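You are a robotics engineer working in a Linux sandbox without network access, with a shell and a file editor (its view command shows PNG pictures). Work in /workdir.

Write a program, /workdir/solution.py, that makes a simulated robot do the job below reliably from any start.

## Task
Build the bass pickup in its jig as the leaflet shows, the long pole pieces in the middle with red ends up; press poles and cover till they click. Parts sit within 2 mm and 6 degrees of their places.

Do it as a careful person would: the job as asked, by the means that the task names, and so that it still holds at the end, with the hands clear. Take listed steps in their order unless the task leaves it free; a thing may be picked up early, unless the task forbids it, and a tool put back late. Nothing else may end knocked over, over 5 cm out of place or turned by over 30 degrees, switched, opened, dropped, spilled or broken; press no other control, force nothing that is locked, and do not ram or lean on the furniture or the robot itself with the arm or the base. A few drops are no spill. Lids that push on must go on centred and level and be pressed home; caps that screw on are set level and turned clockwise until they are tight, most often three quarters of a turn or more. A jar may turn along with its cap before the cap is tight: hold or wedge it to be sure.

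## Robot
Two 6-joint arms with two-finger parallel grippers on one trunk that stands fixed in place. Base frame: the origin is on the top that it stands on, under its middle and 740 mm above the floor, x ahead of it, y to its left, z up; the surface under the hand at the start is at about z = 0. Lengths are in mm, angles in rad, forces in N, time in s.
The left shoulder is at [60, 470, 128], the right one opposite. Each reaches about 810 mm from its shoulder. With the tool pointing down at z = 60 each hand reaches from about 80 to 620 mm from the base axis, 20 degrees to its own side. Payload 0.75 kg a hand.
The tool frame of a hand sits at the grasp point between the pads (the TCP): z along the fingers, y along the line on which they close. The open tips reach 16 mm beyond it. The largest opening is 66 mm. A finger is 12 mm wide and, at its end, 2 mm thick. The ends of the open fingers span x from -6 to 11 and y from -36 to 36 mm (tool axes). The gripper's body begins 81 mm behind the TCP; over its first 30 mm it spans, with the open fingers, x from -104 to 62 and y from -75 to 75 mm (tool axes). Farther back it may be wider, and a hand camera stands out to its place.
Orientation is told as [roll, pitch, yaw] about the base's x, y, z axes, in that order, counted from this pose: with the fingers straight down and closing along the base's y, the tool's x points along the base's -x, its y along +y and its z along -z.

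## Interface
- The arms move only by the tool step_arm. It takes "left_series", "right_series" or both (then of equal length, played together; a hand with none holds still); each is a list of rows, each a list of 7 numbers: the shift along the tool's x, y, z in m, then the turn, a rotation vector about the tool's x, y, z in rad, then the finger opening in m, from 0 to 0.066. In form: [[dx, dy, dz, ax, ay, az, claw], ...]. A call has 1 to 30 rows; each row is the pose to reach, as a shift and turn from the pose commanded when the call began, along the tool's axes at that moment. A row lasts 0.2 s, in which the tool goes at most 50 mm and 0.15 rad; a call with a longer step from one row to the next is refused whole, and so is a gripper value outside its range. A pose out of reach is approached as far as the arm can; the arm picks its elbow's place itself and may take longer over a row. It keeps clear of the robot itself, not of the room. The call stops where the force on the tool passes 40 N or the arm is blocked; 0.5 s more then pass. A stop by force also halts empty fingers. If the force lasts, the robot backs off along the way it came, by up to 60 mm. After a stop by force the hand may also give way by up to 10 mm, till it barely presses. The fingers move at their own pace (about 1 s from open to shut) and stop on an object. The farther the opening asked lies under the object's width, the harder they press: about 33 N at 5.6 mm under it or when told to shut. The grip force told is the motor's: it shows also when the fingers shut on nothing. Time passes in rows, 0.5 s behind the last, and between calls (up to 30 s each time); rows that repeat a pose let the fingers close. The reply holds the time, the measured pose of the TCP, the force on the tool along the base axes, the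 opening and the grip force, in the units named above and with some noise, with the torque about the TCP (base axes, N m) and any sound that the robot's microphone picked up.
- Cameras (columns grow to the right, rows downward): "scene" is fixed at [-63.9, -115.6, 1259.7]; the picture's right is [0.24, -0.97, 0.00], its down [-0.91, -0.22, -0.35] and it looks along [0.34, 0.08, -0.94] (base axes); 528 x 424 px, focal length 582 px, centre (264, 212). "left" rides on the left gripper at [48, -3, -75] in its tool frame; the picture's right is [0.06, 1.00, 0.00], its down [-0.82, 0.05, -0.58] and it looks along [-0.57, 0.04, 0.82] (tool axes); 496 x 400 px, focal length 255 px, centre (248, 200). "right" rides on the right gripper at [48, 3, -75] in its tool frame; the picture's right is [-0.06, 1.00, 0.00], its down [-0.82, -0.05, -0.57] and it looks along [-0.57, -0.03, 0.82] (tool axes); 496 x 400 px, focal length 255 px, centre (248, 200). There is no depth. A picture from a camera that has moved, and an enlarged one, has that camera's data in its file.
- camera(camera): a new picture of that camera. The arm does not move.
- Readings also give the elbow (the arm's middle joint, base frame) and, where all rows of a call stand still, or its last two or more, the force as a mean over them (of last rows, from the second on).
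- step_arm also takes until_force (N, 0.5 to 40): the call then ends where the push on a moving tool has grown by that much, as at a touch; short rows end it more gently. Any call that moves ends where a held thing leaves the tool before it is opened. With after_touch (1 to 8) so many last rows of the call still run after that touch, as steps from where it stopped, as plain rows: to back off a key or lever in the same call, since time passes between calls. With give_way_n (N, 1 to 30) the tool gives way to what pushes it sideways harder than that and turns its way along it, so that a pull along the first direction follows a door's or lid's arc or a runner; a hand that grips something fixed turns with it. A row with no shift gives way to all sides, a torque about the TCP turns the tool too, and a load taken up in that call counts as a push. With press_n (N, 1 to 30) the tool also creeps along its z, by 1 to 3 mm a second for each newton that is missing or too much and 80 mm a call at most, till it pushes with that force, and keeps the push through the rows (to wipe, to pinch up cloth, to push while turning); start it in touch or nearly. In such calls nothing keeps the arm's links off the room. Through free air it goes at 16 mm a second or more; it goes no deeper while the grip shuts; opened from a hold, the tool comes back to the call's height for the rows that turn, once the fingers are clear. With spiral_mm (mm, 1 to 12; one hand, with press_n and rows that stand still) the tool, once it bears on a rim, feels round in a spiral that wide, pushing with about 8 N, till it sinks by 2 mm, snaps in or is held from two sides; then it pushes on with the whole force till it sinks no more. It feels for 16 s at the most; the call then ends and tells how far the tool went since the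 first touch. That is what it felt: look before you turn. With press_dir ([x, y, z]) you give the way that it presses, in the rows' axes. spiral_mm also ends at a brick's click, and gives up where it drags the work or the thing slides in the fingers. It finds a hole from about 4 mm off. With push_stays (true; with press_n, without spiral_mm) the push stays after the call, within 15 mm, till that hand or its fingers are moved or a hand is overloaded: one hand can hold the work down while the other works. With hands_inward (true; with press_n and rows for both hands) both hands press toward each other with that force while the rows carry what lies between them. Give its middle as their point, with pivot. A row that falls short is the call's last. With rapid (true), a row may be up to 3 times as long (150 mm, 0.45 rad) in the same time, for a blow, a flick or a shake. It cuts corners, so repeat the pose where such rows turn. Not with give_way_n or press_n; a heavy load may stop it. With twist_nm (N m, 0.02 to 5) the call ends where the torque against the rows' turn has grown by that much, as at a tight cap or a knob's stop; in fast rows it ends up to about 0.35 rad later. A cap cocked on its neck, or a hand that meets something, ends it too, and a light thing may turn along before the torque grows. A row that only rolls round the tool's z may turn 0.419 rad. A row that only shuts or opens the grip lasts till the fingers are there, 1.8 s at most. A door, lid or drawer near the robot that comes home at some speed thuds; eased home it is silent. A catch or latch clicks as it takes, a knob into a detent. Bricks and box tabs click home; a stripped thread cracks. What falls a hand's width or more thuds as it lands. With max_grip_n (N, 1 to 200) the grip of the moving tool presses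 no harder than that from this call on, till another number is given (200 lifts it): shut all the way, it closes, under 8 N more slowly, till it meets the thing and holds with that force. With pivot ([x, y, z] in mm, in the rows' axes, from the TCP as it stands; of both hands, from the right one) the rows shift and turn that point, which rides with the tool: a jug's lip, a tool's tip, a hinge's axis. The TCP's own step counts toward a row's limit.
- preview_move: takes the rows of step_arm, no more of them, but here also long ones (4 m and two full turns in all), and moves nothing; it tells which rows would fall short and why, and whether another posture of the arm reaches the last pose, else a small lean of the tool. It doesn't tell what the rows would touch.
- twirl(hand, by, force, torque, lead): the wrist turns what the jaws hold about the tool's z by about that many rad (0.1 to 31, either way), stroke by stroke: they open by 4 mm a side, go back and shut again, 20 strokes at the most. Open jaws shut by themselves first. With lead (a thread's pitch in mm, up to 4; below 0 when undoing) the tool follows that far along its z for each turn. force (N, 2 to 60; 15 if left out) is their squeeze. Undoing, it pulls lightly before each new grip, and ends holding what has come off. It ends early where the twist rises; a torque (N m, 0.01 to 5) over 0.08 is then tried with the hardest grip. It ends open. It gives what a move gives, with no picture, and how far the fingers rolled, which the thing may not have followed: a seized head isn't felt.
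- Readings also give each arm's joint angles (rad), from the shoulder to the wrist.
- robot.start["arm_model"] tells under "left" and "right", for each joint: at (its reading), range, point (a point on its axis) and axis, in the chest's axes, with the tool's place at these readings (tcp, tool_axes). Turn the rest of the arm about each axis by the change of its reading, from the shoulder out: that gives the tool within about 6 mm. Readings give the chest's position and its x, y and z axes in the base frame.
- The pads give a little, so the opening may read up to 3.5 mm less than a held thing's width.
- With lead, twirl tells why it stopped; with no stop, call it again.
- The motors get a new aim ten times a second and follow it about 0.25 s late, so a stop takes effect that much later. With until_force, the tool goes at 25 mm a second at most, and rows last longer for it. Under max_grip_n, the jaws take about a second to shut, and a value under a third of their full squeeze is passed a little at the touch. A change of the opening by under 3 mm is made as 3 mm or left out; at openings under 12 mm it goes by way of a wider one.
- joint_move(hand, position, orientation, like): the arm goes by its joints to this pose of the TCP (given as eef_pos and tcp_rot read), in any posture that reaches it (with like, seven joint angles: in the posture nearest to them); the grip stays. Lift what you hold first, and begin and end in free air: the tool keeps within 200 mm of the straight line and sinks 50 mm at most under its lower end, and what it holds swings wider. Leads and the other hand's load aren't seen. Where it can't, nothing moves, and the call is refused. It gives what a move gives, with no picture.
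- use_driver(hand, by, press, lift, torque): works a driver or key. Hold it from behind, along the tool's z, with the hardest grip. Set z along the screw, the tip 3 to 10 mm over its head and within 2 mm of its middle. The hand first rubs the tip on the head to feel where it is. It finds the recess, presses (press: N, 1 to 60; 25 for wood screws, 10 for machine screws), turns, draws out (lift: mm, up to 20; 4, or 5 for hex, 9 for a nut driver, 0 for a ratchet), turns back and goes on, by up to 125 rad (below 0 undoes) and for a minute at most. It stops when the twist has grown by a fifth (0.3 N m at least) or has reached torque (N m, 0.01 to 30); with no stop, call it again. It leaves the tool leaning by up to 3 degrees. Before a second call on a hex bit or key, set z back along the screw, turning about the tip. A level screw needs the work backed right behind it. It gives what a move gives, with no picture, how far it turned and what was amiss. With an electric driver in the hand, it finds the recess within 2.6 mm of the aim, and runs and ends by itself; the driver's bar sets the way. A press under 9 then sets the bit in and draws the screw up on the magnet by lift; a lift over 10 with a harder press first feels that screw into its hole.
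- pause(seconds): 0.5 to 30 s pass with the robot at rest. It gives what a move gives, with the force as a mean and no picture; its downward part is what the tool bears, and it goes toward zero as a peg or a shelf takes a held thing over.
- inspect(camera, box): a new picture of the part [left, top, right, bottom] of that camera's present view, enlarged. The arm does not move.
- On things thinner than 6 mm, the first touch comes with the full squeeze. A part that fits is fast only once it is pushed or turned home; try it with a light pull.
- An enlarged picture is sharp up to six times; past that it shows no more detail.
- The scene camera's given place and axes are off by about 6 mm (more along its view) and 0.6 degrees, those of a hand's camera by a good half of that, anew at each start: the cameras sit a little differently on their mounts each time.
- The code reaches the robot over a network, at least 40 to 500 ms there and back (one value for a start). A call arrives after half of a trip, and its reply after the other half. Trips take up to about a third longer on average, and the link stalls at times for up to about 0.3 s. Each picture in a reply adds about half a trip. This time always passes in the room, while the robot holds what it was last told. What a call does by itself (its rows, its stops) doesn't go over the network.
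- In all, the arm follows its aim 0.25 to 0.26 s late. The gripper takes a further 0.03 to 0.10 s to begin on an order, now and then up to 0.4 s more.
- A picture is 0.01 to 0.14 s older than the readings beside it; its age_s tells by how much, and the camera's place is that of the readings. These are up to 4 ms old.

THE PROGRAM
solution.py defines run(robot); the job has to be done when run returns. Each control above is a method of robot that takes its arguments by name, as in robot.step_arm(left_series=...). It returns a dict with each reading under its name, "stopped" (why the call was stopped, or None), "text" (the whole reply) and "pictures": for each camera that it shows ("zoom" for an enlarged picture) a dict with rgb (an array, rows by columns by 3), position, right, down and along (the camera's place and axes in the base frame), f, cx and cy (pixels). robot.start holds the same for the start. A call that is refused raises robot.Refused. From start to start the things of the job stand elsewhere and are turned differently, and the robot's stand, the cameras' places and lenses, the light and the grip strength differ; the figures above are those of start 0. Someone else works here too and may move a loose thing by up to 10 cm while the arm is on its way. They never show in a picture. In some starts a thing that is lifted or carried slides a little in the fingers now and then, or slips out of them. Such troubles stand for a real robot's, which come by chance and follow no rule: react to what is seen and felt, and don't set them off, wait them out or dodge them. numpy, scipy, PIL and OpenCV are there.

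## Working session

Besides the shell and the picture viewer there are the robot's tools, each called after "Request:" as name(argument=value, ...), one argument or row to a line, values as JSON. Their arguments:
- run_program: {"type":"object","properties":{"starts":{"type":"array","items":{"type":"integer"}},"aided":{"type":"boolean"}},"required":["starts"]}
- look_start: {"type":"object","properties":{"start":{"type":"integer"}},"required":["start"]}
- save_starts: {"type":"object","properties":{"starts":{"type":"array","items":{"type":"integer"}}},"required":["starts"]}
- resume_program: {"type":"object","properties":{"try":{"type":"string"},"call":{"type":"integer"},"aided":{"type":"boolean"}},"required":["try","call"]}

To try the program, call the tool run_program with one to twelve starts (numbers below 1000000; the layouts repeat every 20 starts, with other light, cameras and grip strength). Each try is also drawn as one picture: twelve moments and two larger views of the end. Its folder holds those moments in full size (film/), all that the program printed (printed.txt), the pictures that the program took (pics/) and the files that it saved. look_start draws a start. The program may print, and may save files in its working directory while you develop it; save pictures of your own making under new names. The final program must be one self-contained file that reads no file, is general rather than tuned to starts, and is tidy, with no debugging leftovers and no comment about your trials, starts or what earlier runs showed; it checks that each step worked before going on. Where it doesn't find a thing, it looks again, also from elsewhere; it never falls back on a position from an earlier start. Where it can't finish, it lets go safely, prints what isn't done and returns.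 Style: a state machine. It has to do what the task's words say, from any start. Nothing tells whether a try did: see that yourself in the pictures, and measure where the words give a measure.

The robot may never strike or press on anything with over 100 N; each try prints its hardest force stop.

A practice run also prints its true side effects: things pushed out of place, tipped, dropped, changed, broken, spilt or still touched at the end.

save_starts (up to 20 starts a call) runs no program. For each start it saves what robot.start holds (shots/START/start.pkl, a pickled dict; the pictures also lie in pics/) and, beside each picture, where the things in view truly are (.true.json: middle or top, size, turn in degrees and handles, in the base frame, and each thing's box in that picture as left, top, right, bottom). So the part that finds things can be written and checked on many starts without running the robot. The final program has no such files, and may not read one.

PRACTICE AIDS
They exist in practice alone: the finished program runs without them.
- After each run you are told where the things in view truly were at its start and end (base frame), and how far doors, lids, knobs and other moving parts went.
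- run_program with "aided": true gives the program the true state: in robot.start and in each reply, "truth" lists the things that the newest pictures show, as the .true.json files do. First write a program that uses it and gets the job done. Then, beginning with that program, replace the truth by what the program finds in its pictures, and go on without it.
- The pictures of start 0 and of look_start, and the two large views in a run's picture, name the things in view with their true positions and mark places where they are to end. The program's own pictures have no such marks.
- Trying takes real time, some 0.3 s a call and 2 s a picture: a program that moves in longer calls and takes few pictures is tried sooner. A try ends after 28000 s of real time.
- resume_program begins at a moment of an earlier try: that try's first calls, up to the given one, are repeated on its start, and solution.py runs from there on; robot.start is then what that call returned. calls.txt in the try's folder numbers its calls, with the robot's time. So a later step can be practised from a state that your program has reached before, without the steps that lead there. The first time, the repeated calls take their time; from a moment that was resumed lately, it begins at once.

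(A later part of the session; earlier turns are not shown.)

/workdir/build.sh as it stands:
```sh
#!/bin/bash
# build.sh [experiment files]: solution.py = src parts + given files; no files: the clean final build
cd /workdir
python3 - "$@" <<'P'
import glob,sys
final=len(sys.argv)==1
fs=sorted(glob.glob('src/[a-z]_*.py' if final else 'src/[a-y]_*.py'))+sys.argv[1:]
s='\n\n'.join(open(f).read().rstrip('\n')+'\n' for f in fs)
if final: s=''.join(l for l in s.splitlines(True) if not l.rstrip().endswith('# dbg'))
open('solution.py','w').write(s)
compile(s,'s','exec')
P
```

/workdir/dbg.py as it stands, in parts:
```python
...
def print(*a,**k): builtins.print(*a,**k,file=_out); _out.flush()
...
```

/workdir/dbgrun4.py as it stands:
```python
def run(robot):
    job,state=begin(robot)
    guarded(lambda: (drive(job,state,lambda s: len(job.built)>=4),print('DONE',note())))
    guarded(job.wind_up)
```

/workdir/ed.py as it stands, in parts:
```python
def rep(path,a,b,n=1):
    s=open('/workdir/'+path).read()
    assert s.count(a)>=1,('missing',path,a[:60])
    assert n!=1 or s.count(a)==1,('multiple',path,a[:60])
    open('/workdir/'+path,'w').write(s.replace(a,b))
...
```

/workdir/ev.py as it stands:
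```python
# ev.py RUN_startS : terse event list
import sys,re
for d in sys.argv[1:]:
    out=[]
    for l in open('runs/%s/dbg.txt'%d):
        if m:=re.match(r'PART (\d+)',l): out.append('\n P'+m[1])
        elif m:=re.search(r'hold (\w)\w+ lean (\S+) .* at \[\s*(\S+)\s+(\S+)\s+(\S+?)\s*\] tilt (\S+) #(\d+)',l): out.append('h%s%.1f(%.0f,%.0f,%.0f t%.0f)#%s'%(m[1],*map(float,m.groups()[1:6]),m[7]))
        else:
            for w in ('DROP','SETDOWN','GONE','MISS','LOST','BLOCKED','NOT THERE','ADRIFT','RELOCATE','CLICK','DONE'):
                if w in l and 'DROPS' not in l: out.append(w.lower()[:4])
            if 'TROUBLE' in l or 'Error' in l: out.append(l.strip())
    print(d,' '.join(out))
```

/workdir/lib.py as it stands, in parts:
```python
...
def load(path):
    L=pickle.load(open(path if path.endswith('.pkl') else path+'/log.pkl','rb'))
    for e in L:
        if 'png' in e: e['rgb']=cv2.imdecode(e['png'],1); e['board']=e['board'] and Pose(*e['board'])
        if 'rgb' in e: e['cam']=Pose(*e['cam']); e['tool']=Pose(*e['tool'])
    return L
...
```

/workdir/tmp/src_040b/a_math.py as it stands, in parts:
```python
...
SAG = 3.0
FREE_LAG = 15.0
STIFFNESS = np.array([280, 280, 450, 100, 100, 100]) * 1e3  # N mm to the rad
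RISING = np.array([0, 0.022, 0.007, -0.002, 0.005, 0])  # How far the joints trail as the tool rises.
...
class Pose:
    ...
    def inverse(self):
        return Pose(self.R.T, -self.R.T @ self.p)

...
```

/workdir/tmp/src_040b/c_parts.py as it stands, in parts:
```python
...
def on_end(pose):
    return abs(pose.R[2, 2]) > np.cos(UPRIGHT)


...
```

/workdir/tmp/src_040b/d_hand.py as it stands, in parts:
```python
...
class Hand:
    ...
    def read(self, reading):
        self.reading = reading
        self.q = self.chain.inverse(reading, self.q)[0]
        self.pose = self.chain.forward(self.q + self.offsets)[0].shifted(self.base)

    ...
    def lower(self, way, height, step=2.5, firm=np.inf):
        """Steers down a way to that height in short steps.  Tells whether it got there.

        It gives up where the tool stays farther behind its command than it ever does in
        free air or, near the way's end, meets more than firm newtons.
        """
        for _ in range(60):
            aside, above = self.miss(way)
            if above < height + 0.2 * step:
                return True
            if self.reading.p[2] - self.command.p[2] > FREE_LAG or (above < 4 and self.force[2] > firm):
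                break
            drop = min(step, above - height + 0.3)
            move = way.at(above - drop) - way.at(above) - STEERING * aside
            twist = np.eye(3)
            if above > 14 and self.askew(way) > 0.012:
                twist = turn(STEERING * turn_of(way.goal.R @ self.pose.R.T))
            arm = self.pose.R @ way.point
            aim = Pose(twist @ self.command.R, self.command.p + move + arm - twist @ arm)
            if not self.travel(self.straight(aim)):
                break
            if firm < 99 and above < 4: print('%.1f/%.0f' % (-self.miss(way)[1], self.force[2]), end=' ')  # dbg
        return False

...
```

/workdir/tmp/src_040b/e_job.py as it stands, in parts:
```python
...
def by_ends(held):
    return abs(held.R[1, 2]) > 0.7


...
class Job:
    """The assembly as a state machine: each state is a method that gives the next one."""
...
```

Request:
run_program(
  starts=[118,53,41],
)

```text
start 118: the program ran to its end; ended at 1187 s after 1034 calls; force stops 0; side effects: none; picture: runs/041_start118/film.png
truly, at the start (base frame, mm): pickup coil middle [432.0, -126.0, 18.0], turned -110.0 degrees; pickup coil middle [358.0, -309.0, 18.0], turned -153.0 degrees; short pole piece middle [330.0, 115.0, 23.0], turned -90.0 degrees; long pole piece middle [375.0, 115.0, 25.0], turned -90.0 degrees; long pole piece middle [285.0, 115.0, 25.0], turned -90.0 degrees; short pole piece middle [330.0, 31.0, 23.0], turned -90.0 degrees; short pole piece middle [375.0, 31.0, 23.0], turned -90.0 degrees; long pole piece middle [330.0, 73.0, 25.0], turned -90.0 degrees; long pole piece middle [375.0, 73.0, 25.0], turned -90.0 degrees; short pole piece middle [285.0, 73.0, 23.0], turned -90.0 degrees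; pickup cover middle [235.0, -367.0, 20.0], turned -88.0 degrees; pickup baseplate middle [295.0, -100.0, 29.0], turned -90.0 degrees; pickup project board middle [315.0, -100.0, 16.0], turned -90.0 degrees; pickup leaflet middle [588.0, -174.0, 133.0], turned -91.0 degrees; tour t-shirt middle [314.0, 386.0, 35.0], its own corners (two of the hem, then the upper outer ends) [[338.0, 326.0, 1.0], [291.0, 377.0, 1.0], [325.0, 492.0, 1.0], [353.0, 410.0, 1.0]], the middle of its top edge [336.0, 402.0, 77.0], 17% lying open
truly, at the end (base frame, mm): pickup coil middle [432.0, -126.0, 18.0], turned -110.0 degrees; pickup coil middle [358.0, -309.0, 18.0], turned -153.0 degrees; short pole piece middle [308.0, -129.0, 39.0], turned -86.0 degrees; long pole piece middle [375.0, 115.0, 25.0], turned -90.0 degrees; long pole piece middle [285.0, 115.0, 25.0], turned -90.0 degrees; short pole piece middle [308.0, -72.0, 39.0], turned -56.0 degrees; short pole piece middle [283.0, -72.0, 39.0], turned 119.0 degrees; long pole piece middle [330.0, 73.0, 25.0], turned -90.0 degrees; long pole piece middle [375.0, 73.0, 25.0], turned -90.0 degrees; short pole piece middle [283.0, -129.0, 39.0], turned -83.0 degrees; pickup cover middle [235.0, -391.0, 17.0], turned -90.0 degrees; tour t-shirt middle [314.0, 386.0, 35.0], its own corners (two of the hem, then the upper outer ends) [[338.0, 326.0, 1.0], [291.0, 377.0, 1.0], [325.0, 492.0, 1.0], [353.0, 410.0, 1.0]], the middle of its top edge [336.0, 402.0, 77.0], 17% lying open; pickup baseplate middle [295.0, -101.0, 29.0], turned -90.0 degrees; orange patch plug middle [278.0, -539.0, 7.0], turned 11.0 degrees; orange patch plug middle [242.0, -539.0, 7.0], turned 172.0 degrees; pickup project board middle [315.0, -100.0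, 16.0], turned -90.0 degrees

start 53: the program ran to its end; ended at 604 s after 637 calls; force stops 0; side effects: none; picture: runs/041_start53/film.png
truly, at the start (base frame, mm): pickup coil middle [463.0, 17.0, 18.0], turned 123.0 degrees; pickup coil middle [378.0, -215.0, 18.0], turned -95.0 degrees; short pole piece middle [380.0, 165.0, 23.0], turned -90.0 degrees; long pole piece middle [425.0, 165.0, 25.0], turned -90.0 degrees; long pole piece middle [335.0, 165.0, 25.0], turned -90.0 degrees; short pole piece middle [380.0, 81.0, 23.0], turned -90.0 degrees; short pole piece middle [425.0, 81.0, 23.0], turned -90.0 degrees; long pole piece middle [380.0, 123.0, 25.0], turned -90.0 degrees; long pole piece middle [425.0, 123.0, 25.0], turned -90.0 degrees; short pole piece middle [335.0, 123.0, 23.0], turned -90.0 degrees; pickup cover middle [227.0, -170.0, 22.0], turned 89.0 degrees; pickup baseplate middle [345.0, -50.0, 29.0], turned -90.0 degrees; pickup project board middle [365.0, -50.0, 16.0], turned -90.0 degrees; tour t-shirt middle [364.0, 436.0, 35.0], its own corners (two of the hem, then the upper outer ends) [[388.0, 376.0, 1.0], [341.0, 427.0, 1.0], [375.0, 542.0, 1.0], [403.0, 460.0, 1.0]], the middle of its top edge [386.0, 452.0, 77.0], 17% lying open; pickup leaflet middle [622.0, -22.0, 133.0], turned -89.0 degrees
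truly, at the end (base frame, mm): pickup coil middle [463.0, 17.0, 18.0], turned 123.0 degrees; pickup coil middle [378.0, -215.0, 18.0], turned -95.0 degrees; short pole piece middle [358.0, -78.0, 39.0], turned -91.0 degrees; long pole piece middle [425.0, 165.0, 25.0], turned -90.0 degrees; long pole piece middle [335.0, 165.0, 25.0], turned -90.0 degrees; short pole piece middle [357.0, -21.0, 39.0], turned 81.0 degrees; short pole piece middle [332.0, -22.0, 39.0], turned -90.0 degrees; long pole piece middle [380.0, 123.0, 25.0], turned -90.0 degrees; long pole piece middle [425.0, 123.0, 25.0], turned -90.0 degrees; short pole piece middle [333.0, -79.0, 39.0], turned -88.0 degrees; pickup cover middle [227.0, -170.0, 22.0], turned 89.0 degrees; tour t-shirt middle [364.0, 436.0, 35.0], its own corners (two of the hem, then the upper outer ends) [[388.0, 376.0, 1.0], [341.0, 427.0, 1.0], [375.0, 542.0, 1.0], [403.0, 460.0, 1.0]], the middle of its top edge [386.0, 452.0, 77.0], 17% lying open; orange patch plug middle [292.0, -489.0, 7.0], turned 172.0 degrees; red patch plug middle [253.0, -489.0, 7.0], turned 8.0 degrees; orange patch plug middle [328.0, -489.0, 7.0], turned 11.0 degrees; pickup baseplate middle [345.0, -50.0, 29.0], turned -90.0 degrees

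start 41: the program ran to its end; ended at 567 s after 564 calls; force stops 0; side effects: none; picture: runs/041_start41/film.png
truly, at the start (base frame, mm): pickup coil middle [455.0, 8.0, 18.0], turned -61.0 degrees; pickup coil middle [449.0, -99.0, 18.0], turned -15.0 degrees; short pole piece middle [380.0, 165.0, 23.0], turned -90.0 degrees; long pole piece middle [425.0, 165.0, 25.0], turned -90.0 degrees; long pole piece middle [335.0, 165.0, 25.0], turned -90.0 degrees; short pole piece middle [380.0, 81.0, 23.0], turned -90.0 degrees; short pole piece middle [425.0, 81.0, 23.0], turned -90.0 degrees; long pole piece middle [380.0, 123.0, 25.0], turned -90.0 degrees; long pole piece middle [425.0, 123.0, 25.0], turned -90.0 degrees; short pole piece middle [335.0, 123.0, 23.0], turned -90.0 degrees; pickup cover middle [226.0, -181.0, 22.0], turned -127.0 degrees; pickup baseplate middle [345.0, -50.0, 29.0], turned -90.0 degrees; pickup project board middle [365.0, -50.0, 16.0], turned -90.0 degrees; pickup leaflet middle [627.0, -70.0, 133.0], turned -90.0 degrees; tour t-shirt middle [364.0, 436.0, 35.0], its own corners (two of the hem, then the upper outer ends) [[388.0, 376.0, 1.0], [341.0, 427.0, 1.0], [375.0, 542.0, 1.0], [403.0, 460.0, 1.0]], the middle of its top edge [386.0, 452.0, 77.0], 17% lying open
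truly, at the end (base frame, mm): pickup coil middle [455.0, 8.0, 18.0], turned -61.0 degrees; pickup coil middle [449.0, -99.0, 18.0], turned -15.0 degrees; short pole piece middle [357.0, -78.0, 39.0], turned 120.0 degrees; short pole piece middle [357.0, -21.0, 39.0], turned -90.0 degrees; short pole piece middle [332.0, -21.0, 39.0], turned -96.0 degrees; short pole piece middle [332.0, -78.0, 39.0], turned -90.0 degrees; pickup cover middle [226.0, -181.0, 22.0], turned -127.0 degrees; tour t-shirt middle [364.0, 436.0, 35.0], its own corners (two of the hem, then the upper outer ends) [[388.0, 376.0, 1.0], [341.0, 427.0, 1.0], [375.0, 542.0, 1.0], [403.0, 460.0, 1.0]], the middle of its top edge [386.0, 452.0, 77.0], 17% lying open; orange patch plug middle [292.0, -489.0, 7.0], turned 172.0 degrees; orange patch plug middle [328.0, -489.0, 7.0], turned 11.0 degrees; red patch plug middle [253.0, -489.0, 7.0], turned 8.0 degrees; red patch plug middle [217.0, -489.0, 7.0], turned 155.0 degrees; orange patch lead middle [310.0, -600.0, 3.0]; red patch lead middle [235.0, -600.0, 3.0]; pickup baseplate middle [344.0, -50.0, 29.0], turned -90.0 degrees; pickup project board middle [365.0, -50.0, 16.0], turned -90.0 degrees
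```

```bash
cd /workdir && python3 ev.py 041_start118 041_start53 041_start41; grep -n ENDS runs/041_*/dbg.txt | cut -c1-220
```

```text
041_start118 
 P4 hl0.6(35,215,12 t0)#14 drop lost not  hl1.0(-12,48,37 t90)#27 gone hl0.6(30,101,12 t0)#35 clic 
 P5 hl0.6(-10,173,12 t0)#49 drop lost not  hl1.0(-12,48,37 t90)#63 gone hl0.6(-2,83,12 t0)#73 miss clic 
 P6 hl0.6(35,131,12 t0)#94 drop lost not  hr1.8(-7,85,17 t90)#108 setd hr1.0(-60,-211,17 t90)#113 setd hr0.3(-61,-199,12 t0)#118 clic 
 P7 hl0.6(80,131,12 t0)#132 drop lost not  hr1.0(76,71,17 t90)#141 bloc hr1.0(76,70,17 t90)#143 setd hr0.3(-59,-198,12 t0)#148 hr-2.1(-58,-199,32 t180)#149 setd hr1.0(-54,-179,17 t90)#153 setd hr0.3(-60,-200,12 t0)#161 bloc hr0.3(-59,-201,11 t0)#162 bloc hr0.3(-58,-202,11 t0)#163 bloc hr0.3(-60,-201,11 t0)#164 bloc hr0.3(-58,-202,10 t0)#165 bloc hr0.3(-61,-202,11 t0)#166 clic done
041_start53 
 P4 hl0.5(35,215,12 t0)#14 drop lost not  hl0.5(32,85,12 t0)#24 clic 
 P5 hl0.5(-10,173,12 t0)#38 clic 
 P6 hl0.5(35,131,12 t0)#53 drop lost not  hl1.0(27,78,17 t90)#67 setd hl0.5(-79,200,12 t0)#72 clic 
 P7 hl0.5(80,131,12 t0)#86 drop lost not  hl0.5(48,88,12 t0)#96 clic done
041_start41 
 P4 hl0.5(35,215,12 t0)#14 drop lost not  hl1.0(33,83,17 t90)#31 setd hl0.5(-80,199,12 t0)#36 clic 
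 P5 hl0.5(-10,173,12 t0)#50 clic 
 P6 hl0.5(35,131,12 t0)#64 clic 
 P7 hl0.5(80,131,12 t0)#79 drop lost not  hl0.5(48,88,12 t0)#89 clic done
```

```bash
cd /workdir && awk '/PART 7/,0' runs/041_start118/dbg.txt | cut -c1-260 | tail -50; cat sh.py | head -20
```

```text
PART 7 short pole #130 t727
 hold left lean 0.58 [-0.  -0.  13.5] 25  at [ 79.94 131.08  11.99] tilt 0.0 #132 t735
 grasp [-0.18 -0.38  0.  ] 1.0 #133 t749
 DROP way [95.85 99.66 42.81] #134 t768
 [heard: thud left_series]  LOST #135 t780
  NOT THERE #139 t784
 hold right lean 1.03 [-0.93  0.   11.  ] 18  at [75.93 70.62 16.74] tilt 90.0 #141 t787
-3.0/5 -3.0/6 -3.0/7 -3.0/10 -3.1/11 -3.2/14   BLOCKED (array([1.18, 0.8 , 0.  ]), 3.2100359849124835) #143 t803
 hold right lean 1.03 [-0.93 -0.    6.6 ] 25  at [76.25 70.41 16.74] tilt 90.0 #143 t803
 grasp [0.45 0.1  0.  ] 0.8 #145 t830
  held tally 0 [[1, 22], [0, 0], [23, 24], [0, 0], [30, 34]] #146 t854
  held tally -4 [[8, 22], [0, 0], [23, 24], [5, 7], [17, 31]] #146 t854
  held tally 4 [[16, 22], [0, 0], [7, 24], [0, 0], [23, 34]] #146 t854
  slid [-1.12  0.02  1.03] -0.3 #146 t854
 SETDOWN [ -60.05 -213.26   28.76] lean 1.02 #147 t860
 rest 5.2 [-0.8  1.3 13.8] #148 t872
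 hold right lean 0.30 [-0.  -0.  13.5] 25  at [ -58.68 -198.38   12.  ] tilt 0.0 #148 t872
 hold right lean -2.14 [-0.  -0.   8.5] 25  at [ -57.9  -198.53   32.17] tilt 179.9 #149 t902
-0.1/7  grasp [-0.05  0.23  0.  ] 0.1 #150 t913
  held tally 0 [[13, 22], [0, 0], [7, 24], [5, 10], [13, 31]] #151 t929
  slid [ 0.69 -0.1  -1.68] 0.8 #151 t929
 SETDOWN [ -59.98 -188.08   26.92] lean -2.13 #152 t934
 rest 49.9 [-0.8  1.7  5.9] #153 t941
 hold right lean 1.03 [-0.93  0.   11.  ] 25  at [ -54.03 -178.8    16.74] tilt 90.0 #153 t941
  again (array([-3.3 , -6.26,  0.  ]), 32.091650111526356) 0.011958275227403168
-0.0/7  grasp [ 1.04 -0.01  0.  ] 0.0 #158 t970
 SETDOWN [ -60.02 -211.44   33.99] lean 1.01 #160 t997
-3.1/7 -1.6/7 0.3/9  rest -0.3 [-1.7 -0.5  8.7] #161 t1009
 hold right lean 0.30 [-0.  -0.  13.5] 25  at [ -59.69 -199.79   12.  ] tilt 0.0 #161 t1009
  BLOCKED (array([-0.27,  1.34,  0.  ]), 75.09700734907335) #162 t1033
 hold right lean 0.30 [ 0.  -0.  13.5] 25  at [ -59.19 -201.24   10.97] tilt 0.0 #162 t1033
  BLOCKED (array([-1.02, -0.45,  0.  ]), 74.65439232125924) #163 t1040
 hold right lean 0.30 [-0.  -0.  13.5] 25  at [ -58.32 -201.76   10.56] tilt 0.0 #163 t1040
  BLOCKED (array([ 1.81, -1.49,  0.  ]), 73.80037173120054) #164 t1048
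 hold right lean 0.30 [ 0.   0.  13.5] 25  at [ -59.6  -200.83   11.46] tilt 0.0 #164 t1048
  BLOCKED (array([ 0.34, -0.43,  0.  ]), 18.01850924832044) #165 t1064
 hold right lean 0.30 [-0.  -0.  13.5] 25  at [ -58.11 -202.42   10.13] tilt 0.0 #165 t1064
  BLOCKED (array([ 1.85, -1.58,  0.  ]), 50.96093131086789) #166 t1082
 hold right lean 0.30 [-0.   0.  13.5] 25  at [ -60.61 -201.6    11.31] tilt 0.0 #166 t1082
0.1/5  grasp [-0.86 -0.67  0.  ] -0.1 #167 t1100
 hover [-0.76 -0.02  0.  ] 47.8 askew 0.005 #170 t1125
 aim [ 0.34 -0.81] 2.9 askew 0.005 -1.9/5 -0.5/4 0.6/5 1.8/6 3.4/5 IN 3.4 [-0.69 -0.35] [2.1 2.3 4.9] #172 t1125
  top (array([-0.73, -1.25,  1.85]), 0.6)
 placed [-0.3  -0.88  1.03] tilt 0.1 #175 t1157
-2.2/4(-0.2,-0.2) -0.4/5(-0.0,-0.1)  [heard: snap right_series] 0.8/5(-0.1,-0.3) CLICK [-0.14 -0.31] [-1.8 -2.3  5.4] #176 t1167
 placed [ 0.02 -0.69  0.27] tilt 0.4 #178 t1181
DONE #178 t1181
# sh.py cols RUN:idx,.. : raw pictures
from lib import *
import sys
ims=[]
for a in sys.argv[2:]:
    run,idx=a.split(':'); L=load('runs/'+run)
    for i in map(int,idx.split(',')):
        img=L[i]['rgb'].copy(); cv2.putText(img,'%s %d %s'%(run[-4:],i,L[i]['tag']),(3,16),0,.6,(0,255,0),1); ims.append(img)
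save(ims,int(sys.argv[1]),0.8)
```

```bash
cd /workdir && cat > t39.py <<'E'
import pickle,sys,numpy as np
np.set_printoptions(precision=1,suppress=True,linewidth=200)
M=pickle.load(open('runs/%s/moves.pkl'%sys.argv[1],'rb'))
a,b=map(float,sys.argv[2:4])
for m in M:
    if a<=m['t']<=b:
        print(m['tag'][:5],m['side'][0],'t%.0f'%m['t'],'n%d'%m['n'],'read',m['read'],'lag',m['read']-m['cmd'],'f',m['f'],'q-c',np.round(1000*(m['q']-m['c'])).astype(int),'q2 %.2f'%m['q'][2],'g%.0f'%m['gap'])
E
python3 t39.py 041_start118 934 945; echo; python3 t39.py 041_start118 1018 1042
```

```text
set_d r t934 n16 read [ 247.  -286.   178.9] lag [ 1.7  0.8 10.9] f [-6.2 -7.8 -5. ] q-c [ -4  -4 -34   2  35  -7] q2 1.98 g8
set_d r t937 n10 read [ 237.2 -268.1  113.9] lag [ 1.2  1.  11.8] f [ -5.6 -10.5  -1.9] q-c [ -3 -15 -25   1  37  -6] q2 1.95 g8
set_d r t938 n1 read [ 237.7 -266.7  105.2] lag [ 2.5  3.3 14.1] f [0.5 0.5 4. ] q-c [ -1 -16 -35   0  43 -11] q2 1.97 g8
set_d r t939 n1 read [ 236.1 -269.3   94.3] lag [ 2.4  3.8 14.2] f [0.4 0.6 5.1] q-c [  0 -17 -35   0  43 -12] q2 2.00 g8
set_d r t940 n1 read [ 234.5 -271.8   83.6] lag [ 2.1  4.2 14.5] f [0.8 0.5 5. ] q-c [  1 -19 -34   1  45 -11] q2 2.02 g8
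set_d r t941 n1 read [ 234.3 -274.6   73.2] lag [ 2.9  4.1 15.1] f [-0.8  1.7  5.9] q-c [  0 -22 -34   0  47 -16] q2 2.05 g8
set_d r t943 n2 read [ 234.  -275.5   72.1] lag [ 2.6  3.2 14. ] f [-2.8 -0.3  4.2] q-c [ -1 -20 -31   0  45 -15] q2 2.05 g17
set_d r t944 n1 read [ 237.4 -272.1   81.2] lag [ 1.5 -0.6  2.8] f [-0.9  0.1 -7.8] q-c [ -3  16 -23  -2  36 -13] q2 2.02 g17

set_d r t1019 n1 read [ 238.1 -313.5   44. ] lag [ 3.4  3.2 14.2] f [1.2 0.3 6.8] q-c [ 16 -67 -17 -32  22  82] q2 2.77 g8
set_d r t1020 n1 read [ 238.2 -314.2   41.5] lag [ 2.9  3.2 14.2] f [1.3 0.7 6.6] q-c [ 16 -69 -15 -33  22  85] q2 2.77 g8
set_d r t1021 n1 read [ 238.  -315.4   39.6] lag [ 2.2  2.7 14.8] f [-0.5  1.2  6.1] q-c [ 12 -73 -14 -40  25  88] q2 2.77 g8
set_d r t1022 n1 read [ 238.2 -315.3   36.9] lag [ 2.   2.7 13.8] f [-3.  -0.4  6.3] q-c [ 12 -69 -11 -36  22  88] q2 2.77 g8
set_d r t1023 n1 read [ 238.2 -315.4   36.2] lag [ 1.9  3.2 14.6] f [-0.6  0.8  7. ] q-c [ 15 -73 -11 -37  22  89] q2 2.77 g8
set_d r t1024 n1 read [ 238.3 -316.1   34.6] lag [ 1.9  3.  14.5] f [0.1 0.7 7.1] q-c [ 14 -74  -9 -36  21  84] q2 2.77 g8
set_d r t1025 n1 read [ 238.5 -316.2   32.7] lag [ 2.1  3.  14.1] f [-1.7 -0.5  8.7] q-c [ 14 -71 -11 -36  21  84] q2 2.77 g8
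set_d r t1026 n2 read [ 239.  -316.4   32.1] lag [ 2.6  2.8 13.5] f [ 3.1 -1.1  3.7] q-c [ 14 -69 -10 -32  18  83] q2 2.77 g17
set_d r t1027 n1 read [ 240.9 -315.    42.4] lag [-3.6  2.3  6.6] f [ -2.8  -0.5 -11.2] q-c [  8 -33   2 -21  16  66] q2 2.76 g17
set_d r t1029 n3 read [ 242.3 -315.5   76.2] lag [-1.1  2.7  5.2] f [  1.5   1.5 -10.8] q-c [ 11 -14 -11 -13  18  52] q2 2.73 g17
take r t1031 n5 read [ 242.5 -281.7  136.4] lag [1.4 0.2 9.7] f [-6.1 -4.7 -3.1] q-c [-12 -13 -21   9  30  -4] q2 2.34 g26
take r t1032 n1 read [ 243.3 -280.3  130.6] lag [ 3.3  2.3 14.9] f [ 1.  -1.5  4.9] q-c [ -2 -15 -41  -7  43  14] q2 2.34 g26
take r t1033 n1 read [ 241.1 -282.6  119.7] lag [ 3.2  2.4 15. ] f [-0.5  0.4  6.1] q-c [  2 -17 -41 -14  46  21] q2 2.38 g26
take r t1034 n1 read [ 244.9 -280.8  131.4] lag [ 1.2 -0.1  3.5] f [ 0.9  1.  -8.6] q-c [-10  18 -30   2  44  -5] q2 2.34 g26
take r t1036 n3 read [ 244.2 -280.4  168.9] lag [3.1 1.6 2.6] f [ 3.5  1.4 -7.9] q-c [ -3  27 -32  -3  31   5] q2 2.24 g26
take r t1038 n7 read [ 239.7 -280.8  137.3] lag [ 2.   1.6 12.3] f [3.  1.1 4.9] q-c [ -5  -5 -41   5  49 -13] q2 2.38 g26
take r t1039 n1 read [ 238.2 -282.4  128.6] lag [ 1.9  1.3 14.6] f [0.  0.9 6. ] q-c [ -5 -16 -40   5  53 -12] q2 2.41 g26
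take r t1040 n1 read [ 237.3 -284.2  118.3] lag [ 1.9  0.9 15.3] f [-1.  -0.3  5.8] q-c [ -5 -22 -39   2  56 -11] q2 2.44 g26
take r t1042 n1 read [ 238.3 -282.8  129. ] lag [-1.  -1.   2.2] f [ 1.3  3.4 -7.9] q-c [ -1   7 -19   1  37  -3] q2 2.42 g26
```

```bash
cd /workdir && cat > t40.py <<'E'
import pickle,sys,glob,numpy as np
rows=[]
for f in sorted(glob.glob('runs/03[3-9]*/moves.pkl')+glob.glob('runs/04*/moves.pkl')):
    M=pickle.load(open(f,'rb')); out={}
    for a,b in zip(M,M[1:]):
        if a['side']!=b['side'] or b['n']!=1: continue
        drop=a['cmd'][2]-b['cmd'][2]; got=a['read'][2]-b['read'][2]
        if drop>2 and got>0.75*drop: out.setdefault(b['side'],[]).append((b['read'][2]-b['cmd'][2],b['f'][2]))
    rows.append((f.split('/')[1],[np.max(out.get(s,[(0,0)]),0) for s in('left','right')]))
for s in (0,1):
    v=sorted(rows,key=lambda r:-r[1][s][0])
    print('LR'[s],' '.join('%s:%.1f/%.0f'%(n.replace('_start','/'),*x[s]) for n,x in v[:12]))
    print('  pct',np.percentile([x[s][0] for n,x in rows if x[s][0]>0],[0,10,50,90,100]).round(1),'force',np.percentile([x[s][1] for n,x in rows if x[s][0]>0],[0,10,50,90,100]).round(1))
E
python3 t40.py
```

```text
L 033/8:10.9/6 037/118:10.4/6 037/109:9.9/7 034/37:9.8/7 033/10:9.8/7 040/118:9.6/6 034/4:9.6/7 035/31:9.4/7 033/14:9.4/7 033/7:9.2/8 038/157:9.2/8 035/23:9.2/7
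  pct [ 6.   7.2  8.4  9.6 10.9] force [6.  6.3 6.9 7.3 7.8]
R 041/118:15.7/8 035/35:13.0/12 037/105:10.8/7 034/13:10.8/7 039/41:10.6/7 033/1:10.6/6 040/53:10.5/8 033/5:10.4/7 037/100:10.2/6 036/31:9.8/7 033/10:9.7/7 034/16:9.7/7
  pct [ 1.2  7.3  8.8 10.6 15.7] force [ 5.7  6.4  7.   7.8 12.2]
```

```bash
cd /workdir && cat ed.py && python3 - <<'E'
from ed import *
rep('src/d_hand.py','''        It gives up where the tool stays farther behind its command than it ever does in
        free air or, near the way's end, meets more than firm newtons.
''','''        It gives up where the tool stays farther behind its command than it does in free
        air or, near the way's end, meets more than firm newtons.
''')
rep('src/d_hand.py','''            if self.reading.p[2] - self.command.p[2] > FREE_LAG or (above < 4 and self.force[2] > firm):
''','''            most_lag = FREE_LAG if self.force[2] > FREE_FORCE else 1.5 * FREE_LAG
            if self.reading.p[2] - self.command.p[2] > most_lag or (above < 4 and self.force[2] > firm):
''')
rep('src/a_math.py','''FREE_LAG = 15.0
''','''FREE_LAG, FREE_FORCE = 15.0, 9.0  # The most that friction makes a sinking tool trail and read.
''')
E
cat > dbgends.py <<'E'
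# development only: the first grip on each lying pole is one by its ends
_h=Job.holds_to_try; DID=set()
def _he(self,hand,found):
    holds=_h(self,hand,found)
    if isinstance(self.part,Pole) and not on_end(found) and found is self.found and len(self.built) not in DID:
        holds=[h for h in holds if by_ends(h[1].inverse())]
    return holds
Job.holds_to_try=_he
_sd=Job.set_down
def set_down(self):
    if self.held is not None and by_ends(self.held): DID.add(len(self.built))
    return _sd(self)
Job.set_down=set_down
E
./build.sh dbg.py dbgends.py dbgrun4.py
```

```text
def rep(path,a,b,n=1):
    s=open('/workdir/'+path).read()
    assert s.count(a)>=1,('missing',path,a[:60])
    assert n!=1 or s.count(a)==1,('multiple',path,a[:60])
    open('/workdir/'+path,'w').write(s.replace(a,b))
def between(path,a,b,new):
    s=open('/workdir/'+path).read(); i=s.index(a); j=s.index(b,i+1) if b else len(s)
    open('/workdir/'+path,'w').write(s[:i]+new+s[j:])
```

Request:
run_program(
  starts=[17,137,177],
)

```text
start 17: the program ran to its end; ended at 508 s after 526 calls; force stops 0; side effects: none; picture: runs/042_start17/film.png
truly, at the start (base frame, mm): pickup coil middle [471.0, -142.0, 18.0], turned -133.0 degrees; pickup coil middle [448.0, -261.0, 18.0], turned 12.0 degrees; short pole piece middle [380.0, 165.0, 23.0], turned -90.0 degrees; long pole piece middle [425.0, 165.0, 25.0], turned -90.0 degrees; long pole piece middle [335.0, 165.0, 25.0], turned -90.0 degrees; short pole piece middle [380.0, 81.0, 23.0], turned -90.0 degrees; short pole piece middle [425.0, 81.0, 23.0], turned -90.0 degrees; long pole piece middle [380.0, 123.0, 25.0], turned -90.0 degrees; long pole piece middle [459.0, 93.0, 17.0], turned -18.0 degrees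; short pole piece middle [335.0, 123.0, 23.0], turned -90.0 degrees; pickup cover middle [205.0, -245.0, 17.0], turned 88.0 degrees; pickup baseplate middle [345.0, -50.0, 29.0], turned -90.0 degrees; pickup project board middle [365.0, -50.0, 16.0], turned -90.0 degrees; tour t-shirt middle [364.0, 436.0, 35.0], its own corners (two of the hem, then the upper outer ends) [[388.0, 376.0, 1.0], [341.0, 427.0, 1.0], [375.0, 542.0, 1.0], [403.0, 460.0, 1.0]], the middle of its top edge [386.0, 452.0, 77.0], 17% lying open; pickup leaflet middle [641.0, -78.0, 133.0], turned -89.0 degrees
truly, at the end (base frame, mm): pickup coil middle [471.0, -142.0, 18.0], turned -133.0 degrees; pickup coil middle [448.0, -261.0, 18.0], turned 12.0 degrees; short pole piece middle [380.0, 165.0, 23.0], turned -90.0 degrees; long pole piece middle [357.0, -40.0, 41.0], turned -89.0 degrees; long pole piece middle [332.0, -59.0, 41.0], turned -76.0 degrees; short pole piece middle [380.0, 81.0, 23.0], turned -90.0 degrees; short pole piece middle [425.0, 81.0, 23.0], turned -90.0 degrees; long pole piece middle [357.0, -59.0, 41.0], turned -90.0 degrees; long pole piece middle [332.0, -40.0, 41.0], turned -102.0 degrees; short pole piece middle [335.0, 123.0, 23.0], turned -90.0 degrees; pickup cover middle [205.0, -245.0, 17.0], turned 88.0 degrees; orange patch plug middle [292.0, -489.0, 7.0], turned 172.0 degrees; red patch plug middle [253.0, -489.0, 7.0], turned 8.0 degrees; orange patch plug middle [328.0, -489.0, 7.0], turned 11.0 degrees; red patch plug middle [217.0, -489.0, 7.0], turned 155.0 degrees; pickup baseplate middle [344.0, -49.0, 29.0], turned -90.0 degrees

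start 137: the program ran to its end; ended at 714 s after 541 calls; force stops 0; side effects: none; picture: runs/042_start137/film.png
truly, at the start (base frame, mm): pickup coil middle [471.0, -142.0, 18.0], turned -133.0 degrees; pickup coil middle [448.0, -261.0, 18.0], turned 12.0 degrees; short pole piece middle [380.0, 165.0, 23.0], turned -90.0 degrees; long pole piece middle [425.0, 165.0, 25.0], turned -90.0 degrees; long pole piece middle [335.0, 165.0, 25.0], turned -90.0 degrees; short pole piece middle [380.0, 81.0, 23.0], turned -90.0 degrees; short pole piece middle [425.0, 81.0, 23.0], turned -90.0 degrees; long pole piece middle [380.0, 123.0, 25.0], turned -90.0 degrees; long pole piece middle [459.0, 93.0, 17.0], turned -18.0 degrees; short pole piece middle [335.0, 123.0, 23.0], turned -90.0 degrees; pickup cover middle [205.0, -245.0, 17.0], turned 88.0 degrees; pickup baseplate middle [345.0, -50.0, 29.0], turned -90.0 degrees; pickup project board middle [365.0, -50.0, 16.0], turned -90.0 degrees; pickup leaflet middle [641.0, -78.0, 133.0], turned -89.0 degrees; tour t-shirt middle [364.0, 436.0, 35.0], its own corners (two of the hem, then the upper outer ends) [[388.0, 376.0, 1.0], [341.0, 427.0, 1.0], [375.0, 542.0, 1.0], [403.0, 460.0, 1.0]], the middle of its top edge [386.0, 452.0, 77.0], 17% lying open
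truly, at the end (base frame, mm): pickup coil middle [471.0, -142.0, 18.0], turned -133.0 degrees; pickup coil middle [448.0, -261.0, 18.0], turned 12.0 degrees; short pole piece middle [380.0, 165.0, 23.0], turned -90.0 degrees; long pole piece middle [357.0, -40.0, 41.0], turned -84.0 degrees; long pole piece middle [332.0, -59.0, 41.0], turned -89.0 degrees; short pole piece middle [380.0, 81.0, 23.0], turned -90.0 degrees; short pole piece middle [425.0, 81.0, 23.0], turned -90.0 degrees; long pole piece middle [357.0, -59.0, 41.0], turned -90.0 degrees; long pole piece middle [332.0, -40.0, 41.0], turned 58.0 degrees; short pole piece middle [335.0, 123.0, 23.0], turned -90.0 degrees; pickup cover middle [205.0, -245.0, 17.0], turned 88.0 degrees; tour t-shirt middle [364.0, 436.0, 35.0], its own corners (two of the hem, then the upper outer ends) [[388.0, 376.0, 1.0], [341.0, 427.0, 1.0], [375.0, 542.0, 1.0], [403.0, 460.0, 1.0]], the middle of its top edge [386.0, 452.0, 77.0], 17% lying open; orange patch plug middle [292.0, -489.0, 7.0], turned 172.0 degrees; red patch plug middle [253.0, -489.0, 7.0], turned 8.0 degrees; orange patch plug middle [328.0, -489.0, 7.0], turned 11.0 degrees; pickup baseplate middle [344.0, -49.0, 29.0], turned -90.0 degrees

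start 177: the program ran to its end; ended at 502 s after 524 calls; force stops 0; side effects: none; picture: runs/042_start177/film.png
truly, at the start (base frame, mm): pickup coil middle [471.0, -142.0, 18.0], turned -133.0 degrees; pickup coil middle [448.0, -261.0, 18.0], turned 12.0 degrees; short pole piece middle [380.0, 165.0, 23.0], turned -90.0 degrees; long pole piece middle [425.0, 165.0, 25.0], turned -90.0 degrees; long pole piece middle [335.0, 165.0, 25.0], turned -90.0 degrees; short pole piece middle [380.0, 81.0, 23.0], turned -90.0 degrees; short pole piece middle [425.0, 81.0, 23.0], turned -90.0 degrees; long pole piece middle [380.0, 123.0, 25.0], turned -90.0 degrees; long pole piece middle [459.0, 93.0, 17.0], turned -18.0 degrees; short pole piece middle [335.0, 123.0, 23.0], turned -90.0 degrees; pickup cover middle [205.0, -245.0, 17.0], turned 88.0 degrees; pickup baseplate middle [345.0, -50.0, 29.0], turned -90.0 degrees; pickup project board middle [365.0, -50.0, 16.0], turned -90.0 degrees; pickup leaflet middle [641.0, -78.0, 133.0], turned -89.0 degrees; tour t-shirt middle [364.0, 436.0, 35.0], its own corners (two of the hem, then the upper outer ends) [[388.0, 376.0, 1.0], [341.0, 427.0, 1.0], [375.0, 542.0, 1.0], [403.0, 460.0, 1.0]], the middle of its top edge [386.0, 452.0, 77.0], 17% lying open
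truly, at the end (base frame, mm): pickup coil middle [471.0, -142.0, 18.0], turned -133.0 degrees; pickup coil middle [448.0, -261.0, 18.0], turned 12.0 degrees; short pole piece middle [380.0, 165.0, 23.0], turned -90.0 degrees; long pole piece middle [357.0, -40.0, 41.0], turned -89.0 degrees; long pole piece middle [332.0, -59.0, 41.0], turned -89.0 degrees; short pole piece middle [380.0, 81.0, 23.0], turned -90.0 degrees; short pole piece middle [425.0, 81.0, 23.0], turned -90.0 degrees; long pole piece middle [357.0, -59.0, 41.0], turned -90.0 degrees; long pole piece middle [332.0, -40.0, 41.0], turned 55.0 degrees; short pole piece middle [335.0, 123.0, 23.0], turned -90.0 degrees; pickup cover middle [205.0, -245.0, 17.0], turned 88.0 degrees; tour t-shirt middle [364.0, 436.0, 35.0], its own corners (two of the hem, then the upper outer ends) [[388.0, 376.0, 1.0], [341.0, 427.0, 1.0], [375.0, 542.0, 1.0], [403.0, 460.0, 1.0]], the middle of its top edge [386.0, 452.0, 77.0], 17% lying open; orange patch plug middle [292.0, -489.0, 7.0], turned 172.0 degrees; red patch plug middle [253.0, -489.0, 7.0], turned 8.0 degrees; orange patch plug middle [328.0, -489.0, 7.0], turned 11.0 degrees; pickup baseplate middle [344.0, -49.0, 29.0], turned -90.0 degrees
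```

```bash
cd /workdir && python3 ev.py 042_start17 042_start137 042_start177; for s in 17 137; do awk '/ENDS/,0' runs/042_start$s/dbg.txt | cut -c1-200 | head -24; echo; done
```

```text
042_start17 
 P0 hl0.5(35,173,12 t0)#14 clic 
 P1 hl0.5(-10,215,12 t0)#28 clic 
 P2 hl0.5(80,215,12 t0)#42 clic 
 P3 hl1.6(127,76,17 t90)#62 setd hl1.0(-67,200,17 t90)#66 setd hl0.5(-80,200,12 t0)#71 clic done
042_start137 
 P0 hl0.5(35,173,12 t0)#14 clic 
 P1 hl0.5(-10,215,12 t0)#28 miss clic 
 P2 hl0.5(80,215,12 t0)#47 clic 
 P3 hl1.6(118,156,17 t90)#61 setd hl1.0(-68,199,17 t90)#65 setd hl0.5(-81,200,12 t0)#70 clic done
042_start177 
 P0 hl0.5(35,173,12 t0)#14 clic 
 P1 hl0.5(-10,215,12 t0)#28 clic 
 P2 hl0.5(80,215,12 t0)#42 clic 
 P3 hl1.6(118,156,17 t90)#56 setd hl1.0(-68,200,17 t90)#60 setd hl0.5(-80,199,12 t0)#65 clic done
 hold left lean 1.57 [-1.39 -0.   13.  ] 42 ENDS at [127.08  76.5   16.74] tilt 90.0 #62 t296
 grasp [-0.38  0.26  0.  ] -0.9 #64 t304
 SETDOWN [-80.   199.44  30.95] lean 1.57 #65 t328
-1.3/5 -0.5/6 0.6/10  rest -0.6 [ 3.4 -3.   9.8] #66 t338
 hold left lean 1.03 [-0.93 -0.   13.  ] 25  at [-67.06 199.9   16.74] tilt 90.0 #66 t338
0.3/7  grasp [-0.5  -0.31  0.  ] -0.3 #68 t366
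  slid [-0.69  0.11  1.59] 0.2 #69 t385
 no fix [[0, 15], [0, 0], [73, 83], [0, 66]] #70 t390
 SETDOWN [-80.12 212.86  35.28] lean 1.04 #70 t390
 fix left [-5.72 -1.8  -3.16] #71 t400
0.1/5 0.8/7 0.7/9  rest -0.7 [-3.   2.5  9.1] #71 t400
 hold left lean 0.48 [ 0.   0.  13.5] 25  at [-79.69 200.49  12.  ] tilt 0.0 #71 t400
0.0/6  grasp [-0.47 -0.37  0.  ] -0.0 #72 t427
 fix left [ 4.81 -0.27  4.86] #74 t453
 hover [3.15 0.29 0.  ] 33.4 askew 0.006 #75 t453
 aim [0.49 0.22] 2.3 askew 0.014 -0.9/5 0.3/5 1.0/6 3.2/5 IN 3.2 [0.21 0.52] [ 2.4 -2.8  4.8] #77 t461
  top (array([ 0.31, -0.19,  0.91]), 1.1)
 placed [-0.08  1.24  1.55] tilt 0.7 #80 t480
-1.0/3(-0.3,0.3) -0.8/6(-0.3,-0.4) -0.3/7(-1.1,0.9) -0.4/12(-0.8,0.2) -0.2/14(-1.1,-0.1)  [heard: snap left_series] 0.8/16(-0.1,0.6) CLICK [-0.12  0.55] [ 4.1 -7.1 16.4] #81 t487
 placed [-0.25  0.85  0.41] tilt 0.5 #83 t503
DONE #83 t503

 hold left lean 1.57 [-2.74 -2.5  13.  ] 35 ENDS at [118.06 155.9   16.74] tilt 90.0 #61 t432
-2.3/1 1.1/2  grasp [-0.38 -0.52  0.  ] -1.1 #63 t443
 fix left [ 1.29  5.12 -1.24] #64 t474
 SETDOWN [-80.   195.52  28.84] lean 1.57 #64 t474
-1.4/5 0.3/5 0.7/9  rest -0.7 [ 1.1 -1.5  9. ] #65 t487
 hold left lean 1.03 [-0.93  0.   13.  ] 25  at [-67.66 199.27  16.74] tilt 90.0 #65 t487
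1.1/4  grasp [-0.62  0.89  0.  ] -1.1 #67 t526
  held tally 4 [[14, 22], [0, 0], [1, 19], [19, 20], [23, 34]] #68 t552
  slid [-0.41 -0.05  2.46] 0.5 #68 t552
 fix left [ 0.24  3.99 -0.35] #69 t558
 SETDOWN [-80.04 212.29  36.32] lean 1.04 #69 t558
 no fix [[0, 0], [0, 0], [2, 81], [70, 94]] #70 t572
 fix left [-6.   -4.57 -2.1 ] #70 t572
-1.8/6 0.2/5 0.5/7 0.5/9  rest -0.5 [-4.8  3.3  9.4] #70 t572
 hold left lean 0.48 [-0.  -0.  13.5] 25  at [-81.39 199.96  12.  ] tilt 0.0 #70 t572
0.5/6  grasp [ 0.08 -0.6   0.  ] -0.5 #71 t607
 fix left [4.26 0.55 3.4 ] #73 t640
 hover [3.25 1.43 0.  ] 30.7 askew 0.006 #74 t640
 aim [-0.24  0.1 ] 1.1 askew 0.009 -0.3/5 0.8/5 1.1/4 3.0/5 IN 3.0 [ 0.14 -0.04] [ 1.3 -1.4  5. ] #76 t651
  top (array([ 0.15, -0.27,  1.33]), 0.8)
 placed [0.05 0.48 1.41] tilt 0.3 #79 t676
-0.9/5(0.6,0.2) -0.5/10(1.1,-0.3)  [heard: snap left_series] 0.6/8(0.8,0.4) CLICK [0.85 0.4 ] [0.4 0.1 7.9] #80 t688
 placed [0.06 0.79 0.21] tilt 0.3 #82 t707
DONE #82 t707
```

```bash
cd /workdir && cp -r src tmp/src_042 && ./build.sh && wc solution.py && grep -n "print\|SHOW\|note()\|dbg\|open(" solution.py; awk 'length>120{print FILENAME": "FNR": "length}' solution.py; python3 - <<'E'
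import ast,re,builtins
s=open('/workdir/solution.py').read(); t=ast.parse(s)
names=set()
for n in ast.walk(t):
    if isinstance(n,(ast.FunctionDef,ast.ClassDef)): names.add(n.name)
    if isinstance(n,ast.Name) and isinstance(n.ctx,ast.Store): names.add(n.id)
    if isinstance(n,ast.Attribute) and isinstance(n.ctx,ast.Store): names.add(n.attr)
    if isinstance(n,ast.arg): names.add(n.arg)
    if isinstance(n,ast.alias): names.add((n.asname or n.name))
print('used once:',[n for n in names if len(re.findall(r'\b%s\b'%re.escape(n),s))<2])
# locals stored but never loaded
for f in ast.walk(t):
    if isinstance(f,ast.FunctionDef):
        st={n.id for n in ast.walk(f) if isinstance(n,ast.Name) and isinstance(n.ctx,ast.Store)}|{a.arg for a in f.args.args}
        ld={n.id for n in ast.walk(f) if isinstance(n,ast.Name) and isinstance(n.ctx,ast.Load)}
        if st-ld-{'_','self'}: print(f.name,'unused',st-ld-{'_','self'})
ld={n.id for n in ast.walk(t) if isinstance(n,ast.Name) and isinstance(n.ctx,ast.Load)}
print('undefined:',ld-names-set(dir(builtins)))
attrs_st={n.attr for n in ast.walk(t) if isinstance(n,ast.Attribute) and isinstance(n.ctx,ast.Store)}
attrs_ld={n.attr for n in ast.walk(t) if isinstance(n,ast.Attribute) and isinstance(n.ctx,ast.Load)}
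print('attrs never read:',attrs_st-attrs_ld)
E
grep -n "#" solution.py
```

```text
 1725 10568 84023 solution.py
1651:                print(f"A {part.name} is down and was pressed firmly, but no click was heard.")
1724:        print(f"Stopped: {trouble}.  Not done: {left}.")
solution.py: 728: 121
used once: ['__matmul__', 'run', '__call__']
finger_bodies unused {'near'}
in_hand unused {'closing'}
close_up unused {'board'}
undefined: {'trouble'}
attrs never read: set()
18:# The kit.  Heights are over the table; the plate's frame has y along its length.
24:# What the board is made up of, from the top down: middle, half size, height.
28:LEAFLET = (192.0, 0.65)  # Its foot's x, and how it leans back.
32:# Where a pole is aimed at its first and further tries: across, and toward the hand.
35:# Colour directions in which an edge is sought.
40:# Outline of a fingertip in the tool's axes, y counted from its inner face.
48:LEANS = (-0.56, 1.06)  # How far the tool can lean close over the mat.
51:FREE_LAG, FREE_FORCE = 15.0, 9.0  # The most that friction makes a sinking tool trail and read.
52:STIFFNESS = np.array([280, 280, 450, 100, 100, 100]) * 1e3  # N mm to the rad
53:RISING = np.array([0, 0.022, 0.007, -0.002, 0.005, 0])  # How far the joints trail as the tool rises.
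207:# An edge is an array of samples: place, direction along it, direction across it.
859:# The leaflet's steps: each part with its place in the baseplate's frame.
952:    # Readings
988:    # Reach
1011:    # Moves
1134:    # Pictures
1146:        # The pictures' places don't quite agree with the readings, so only their changes are used.
1226:    # The hands
1258:    # Seeing
1374:    # Planning
1494:    # Feeling
1530:    # States
```

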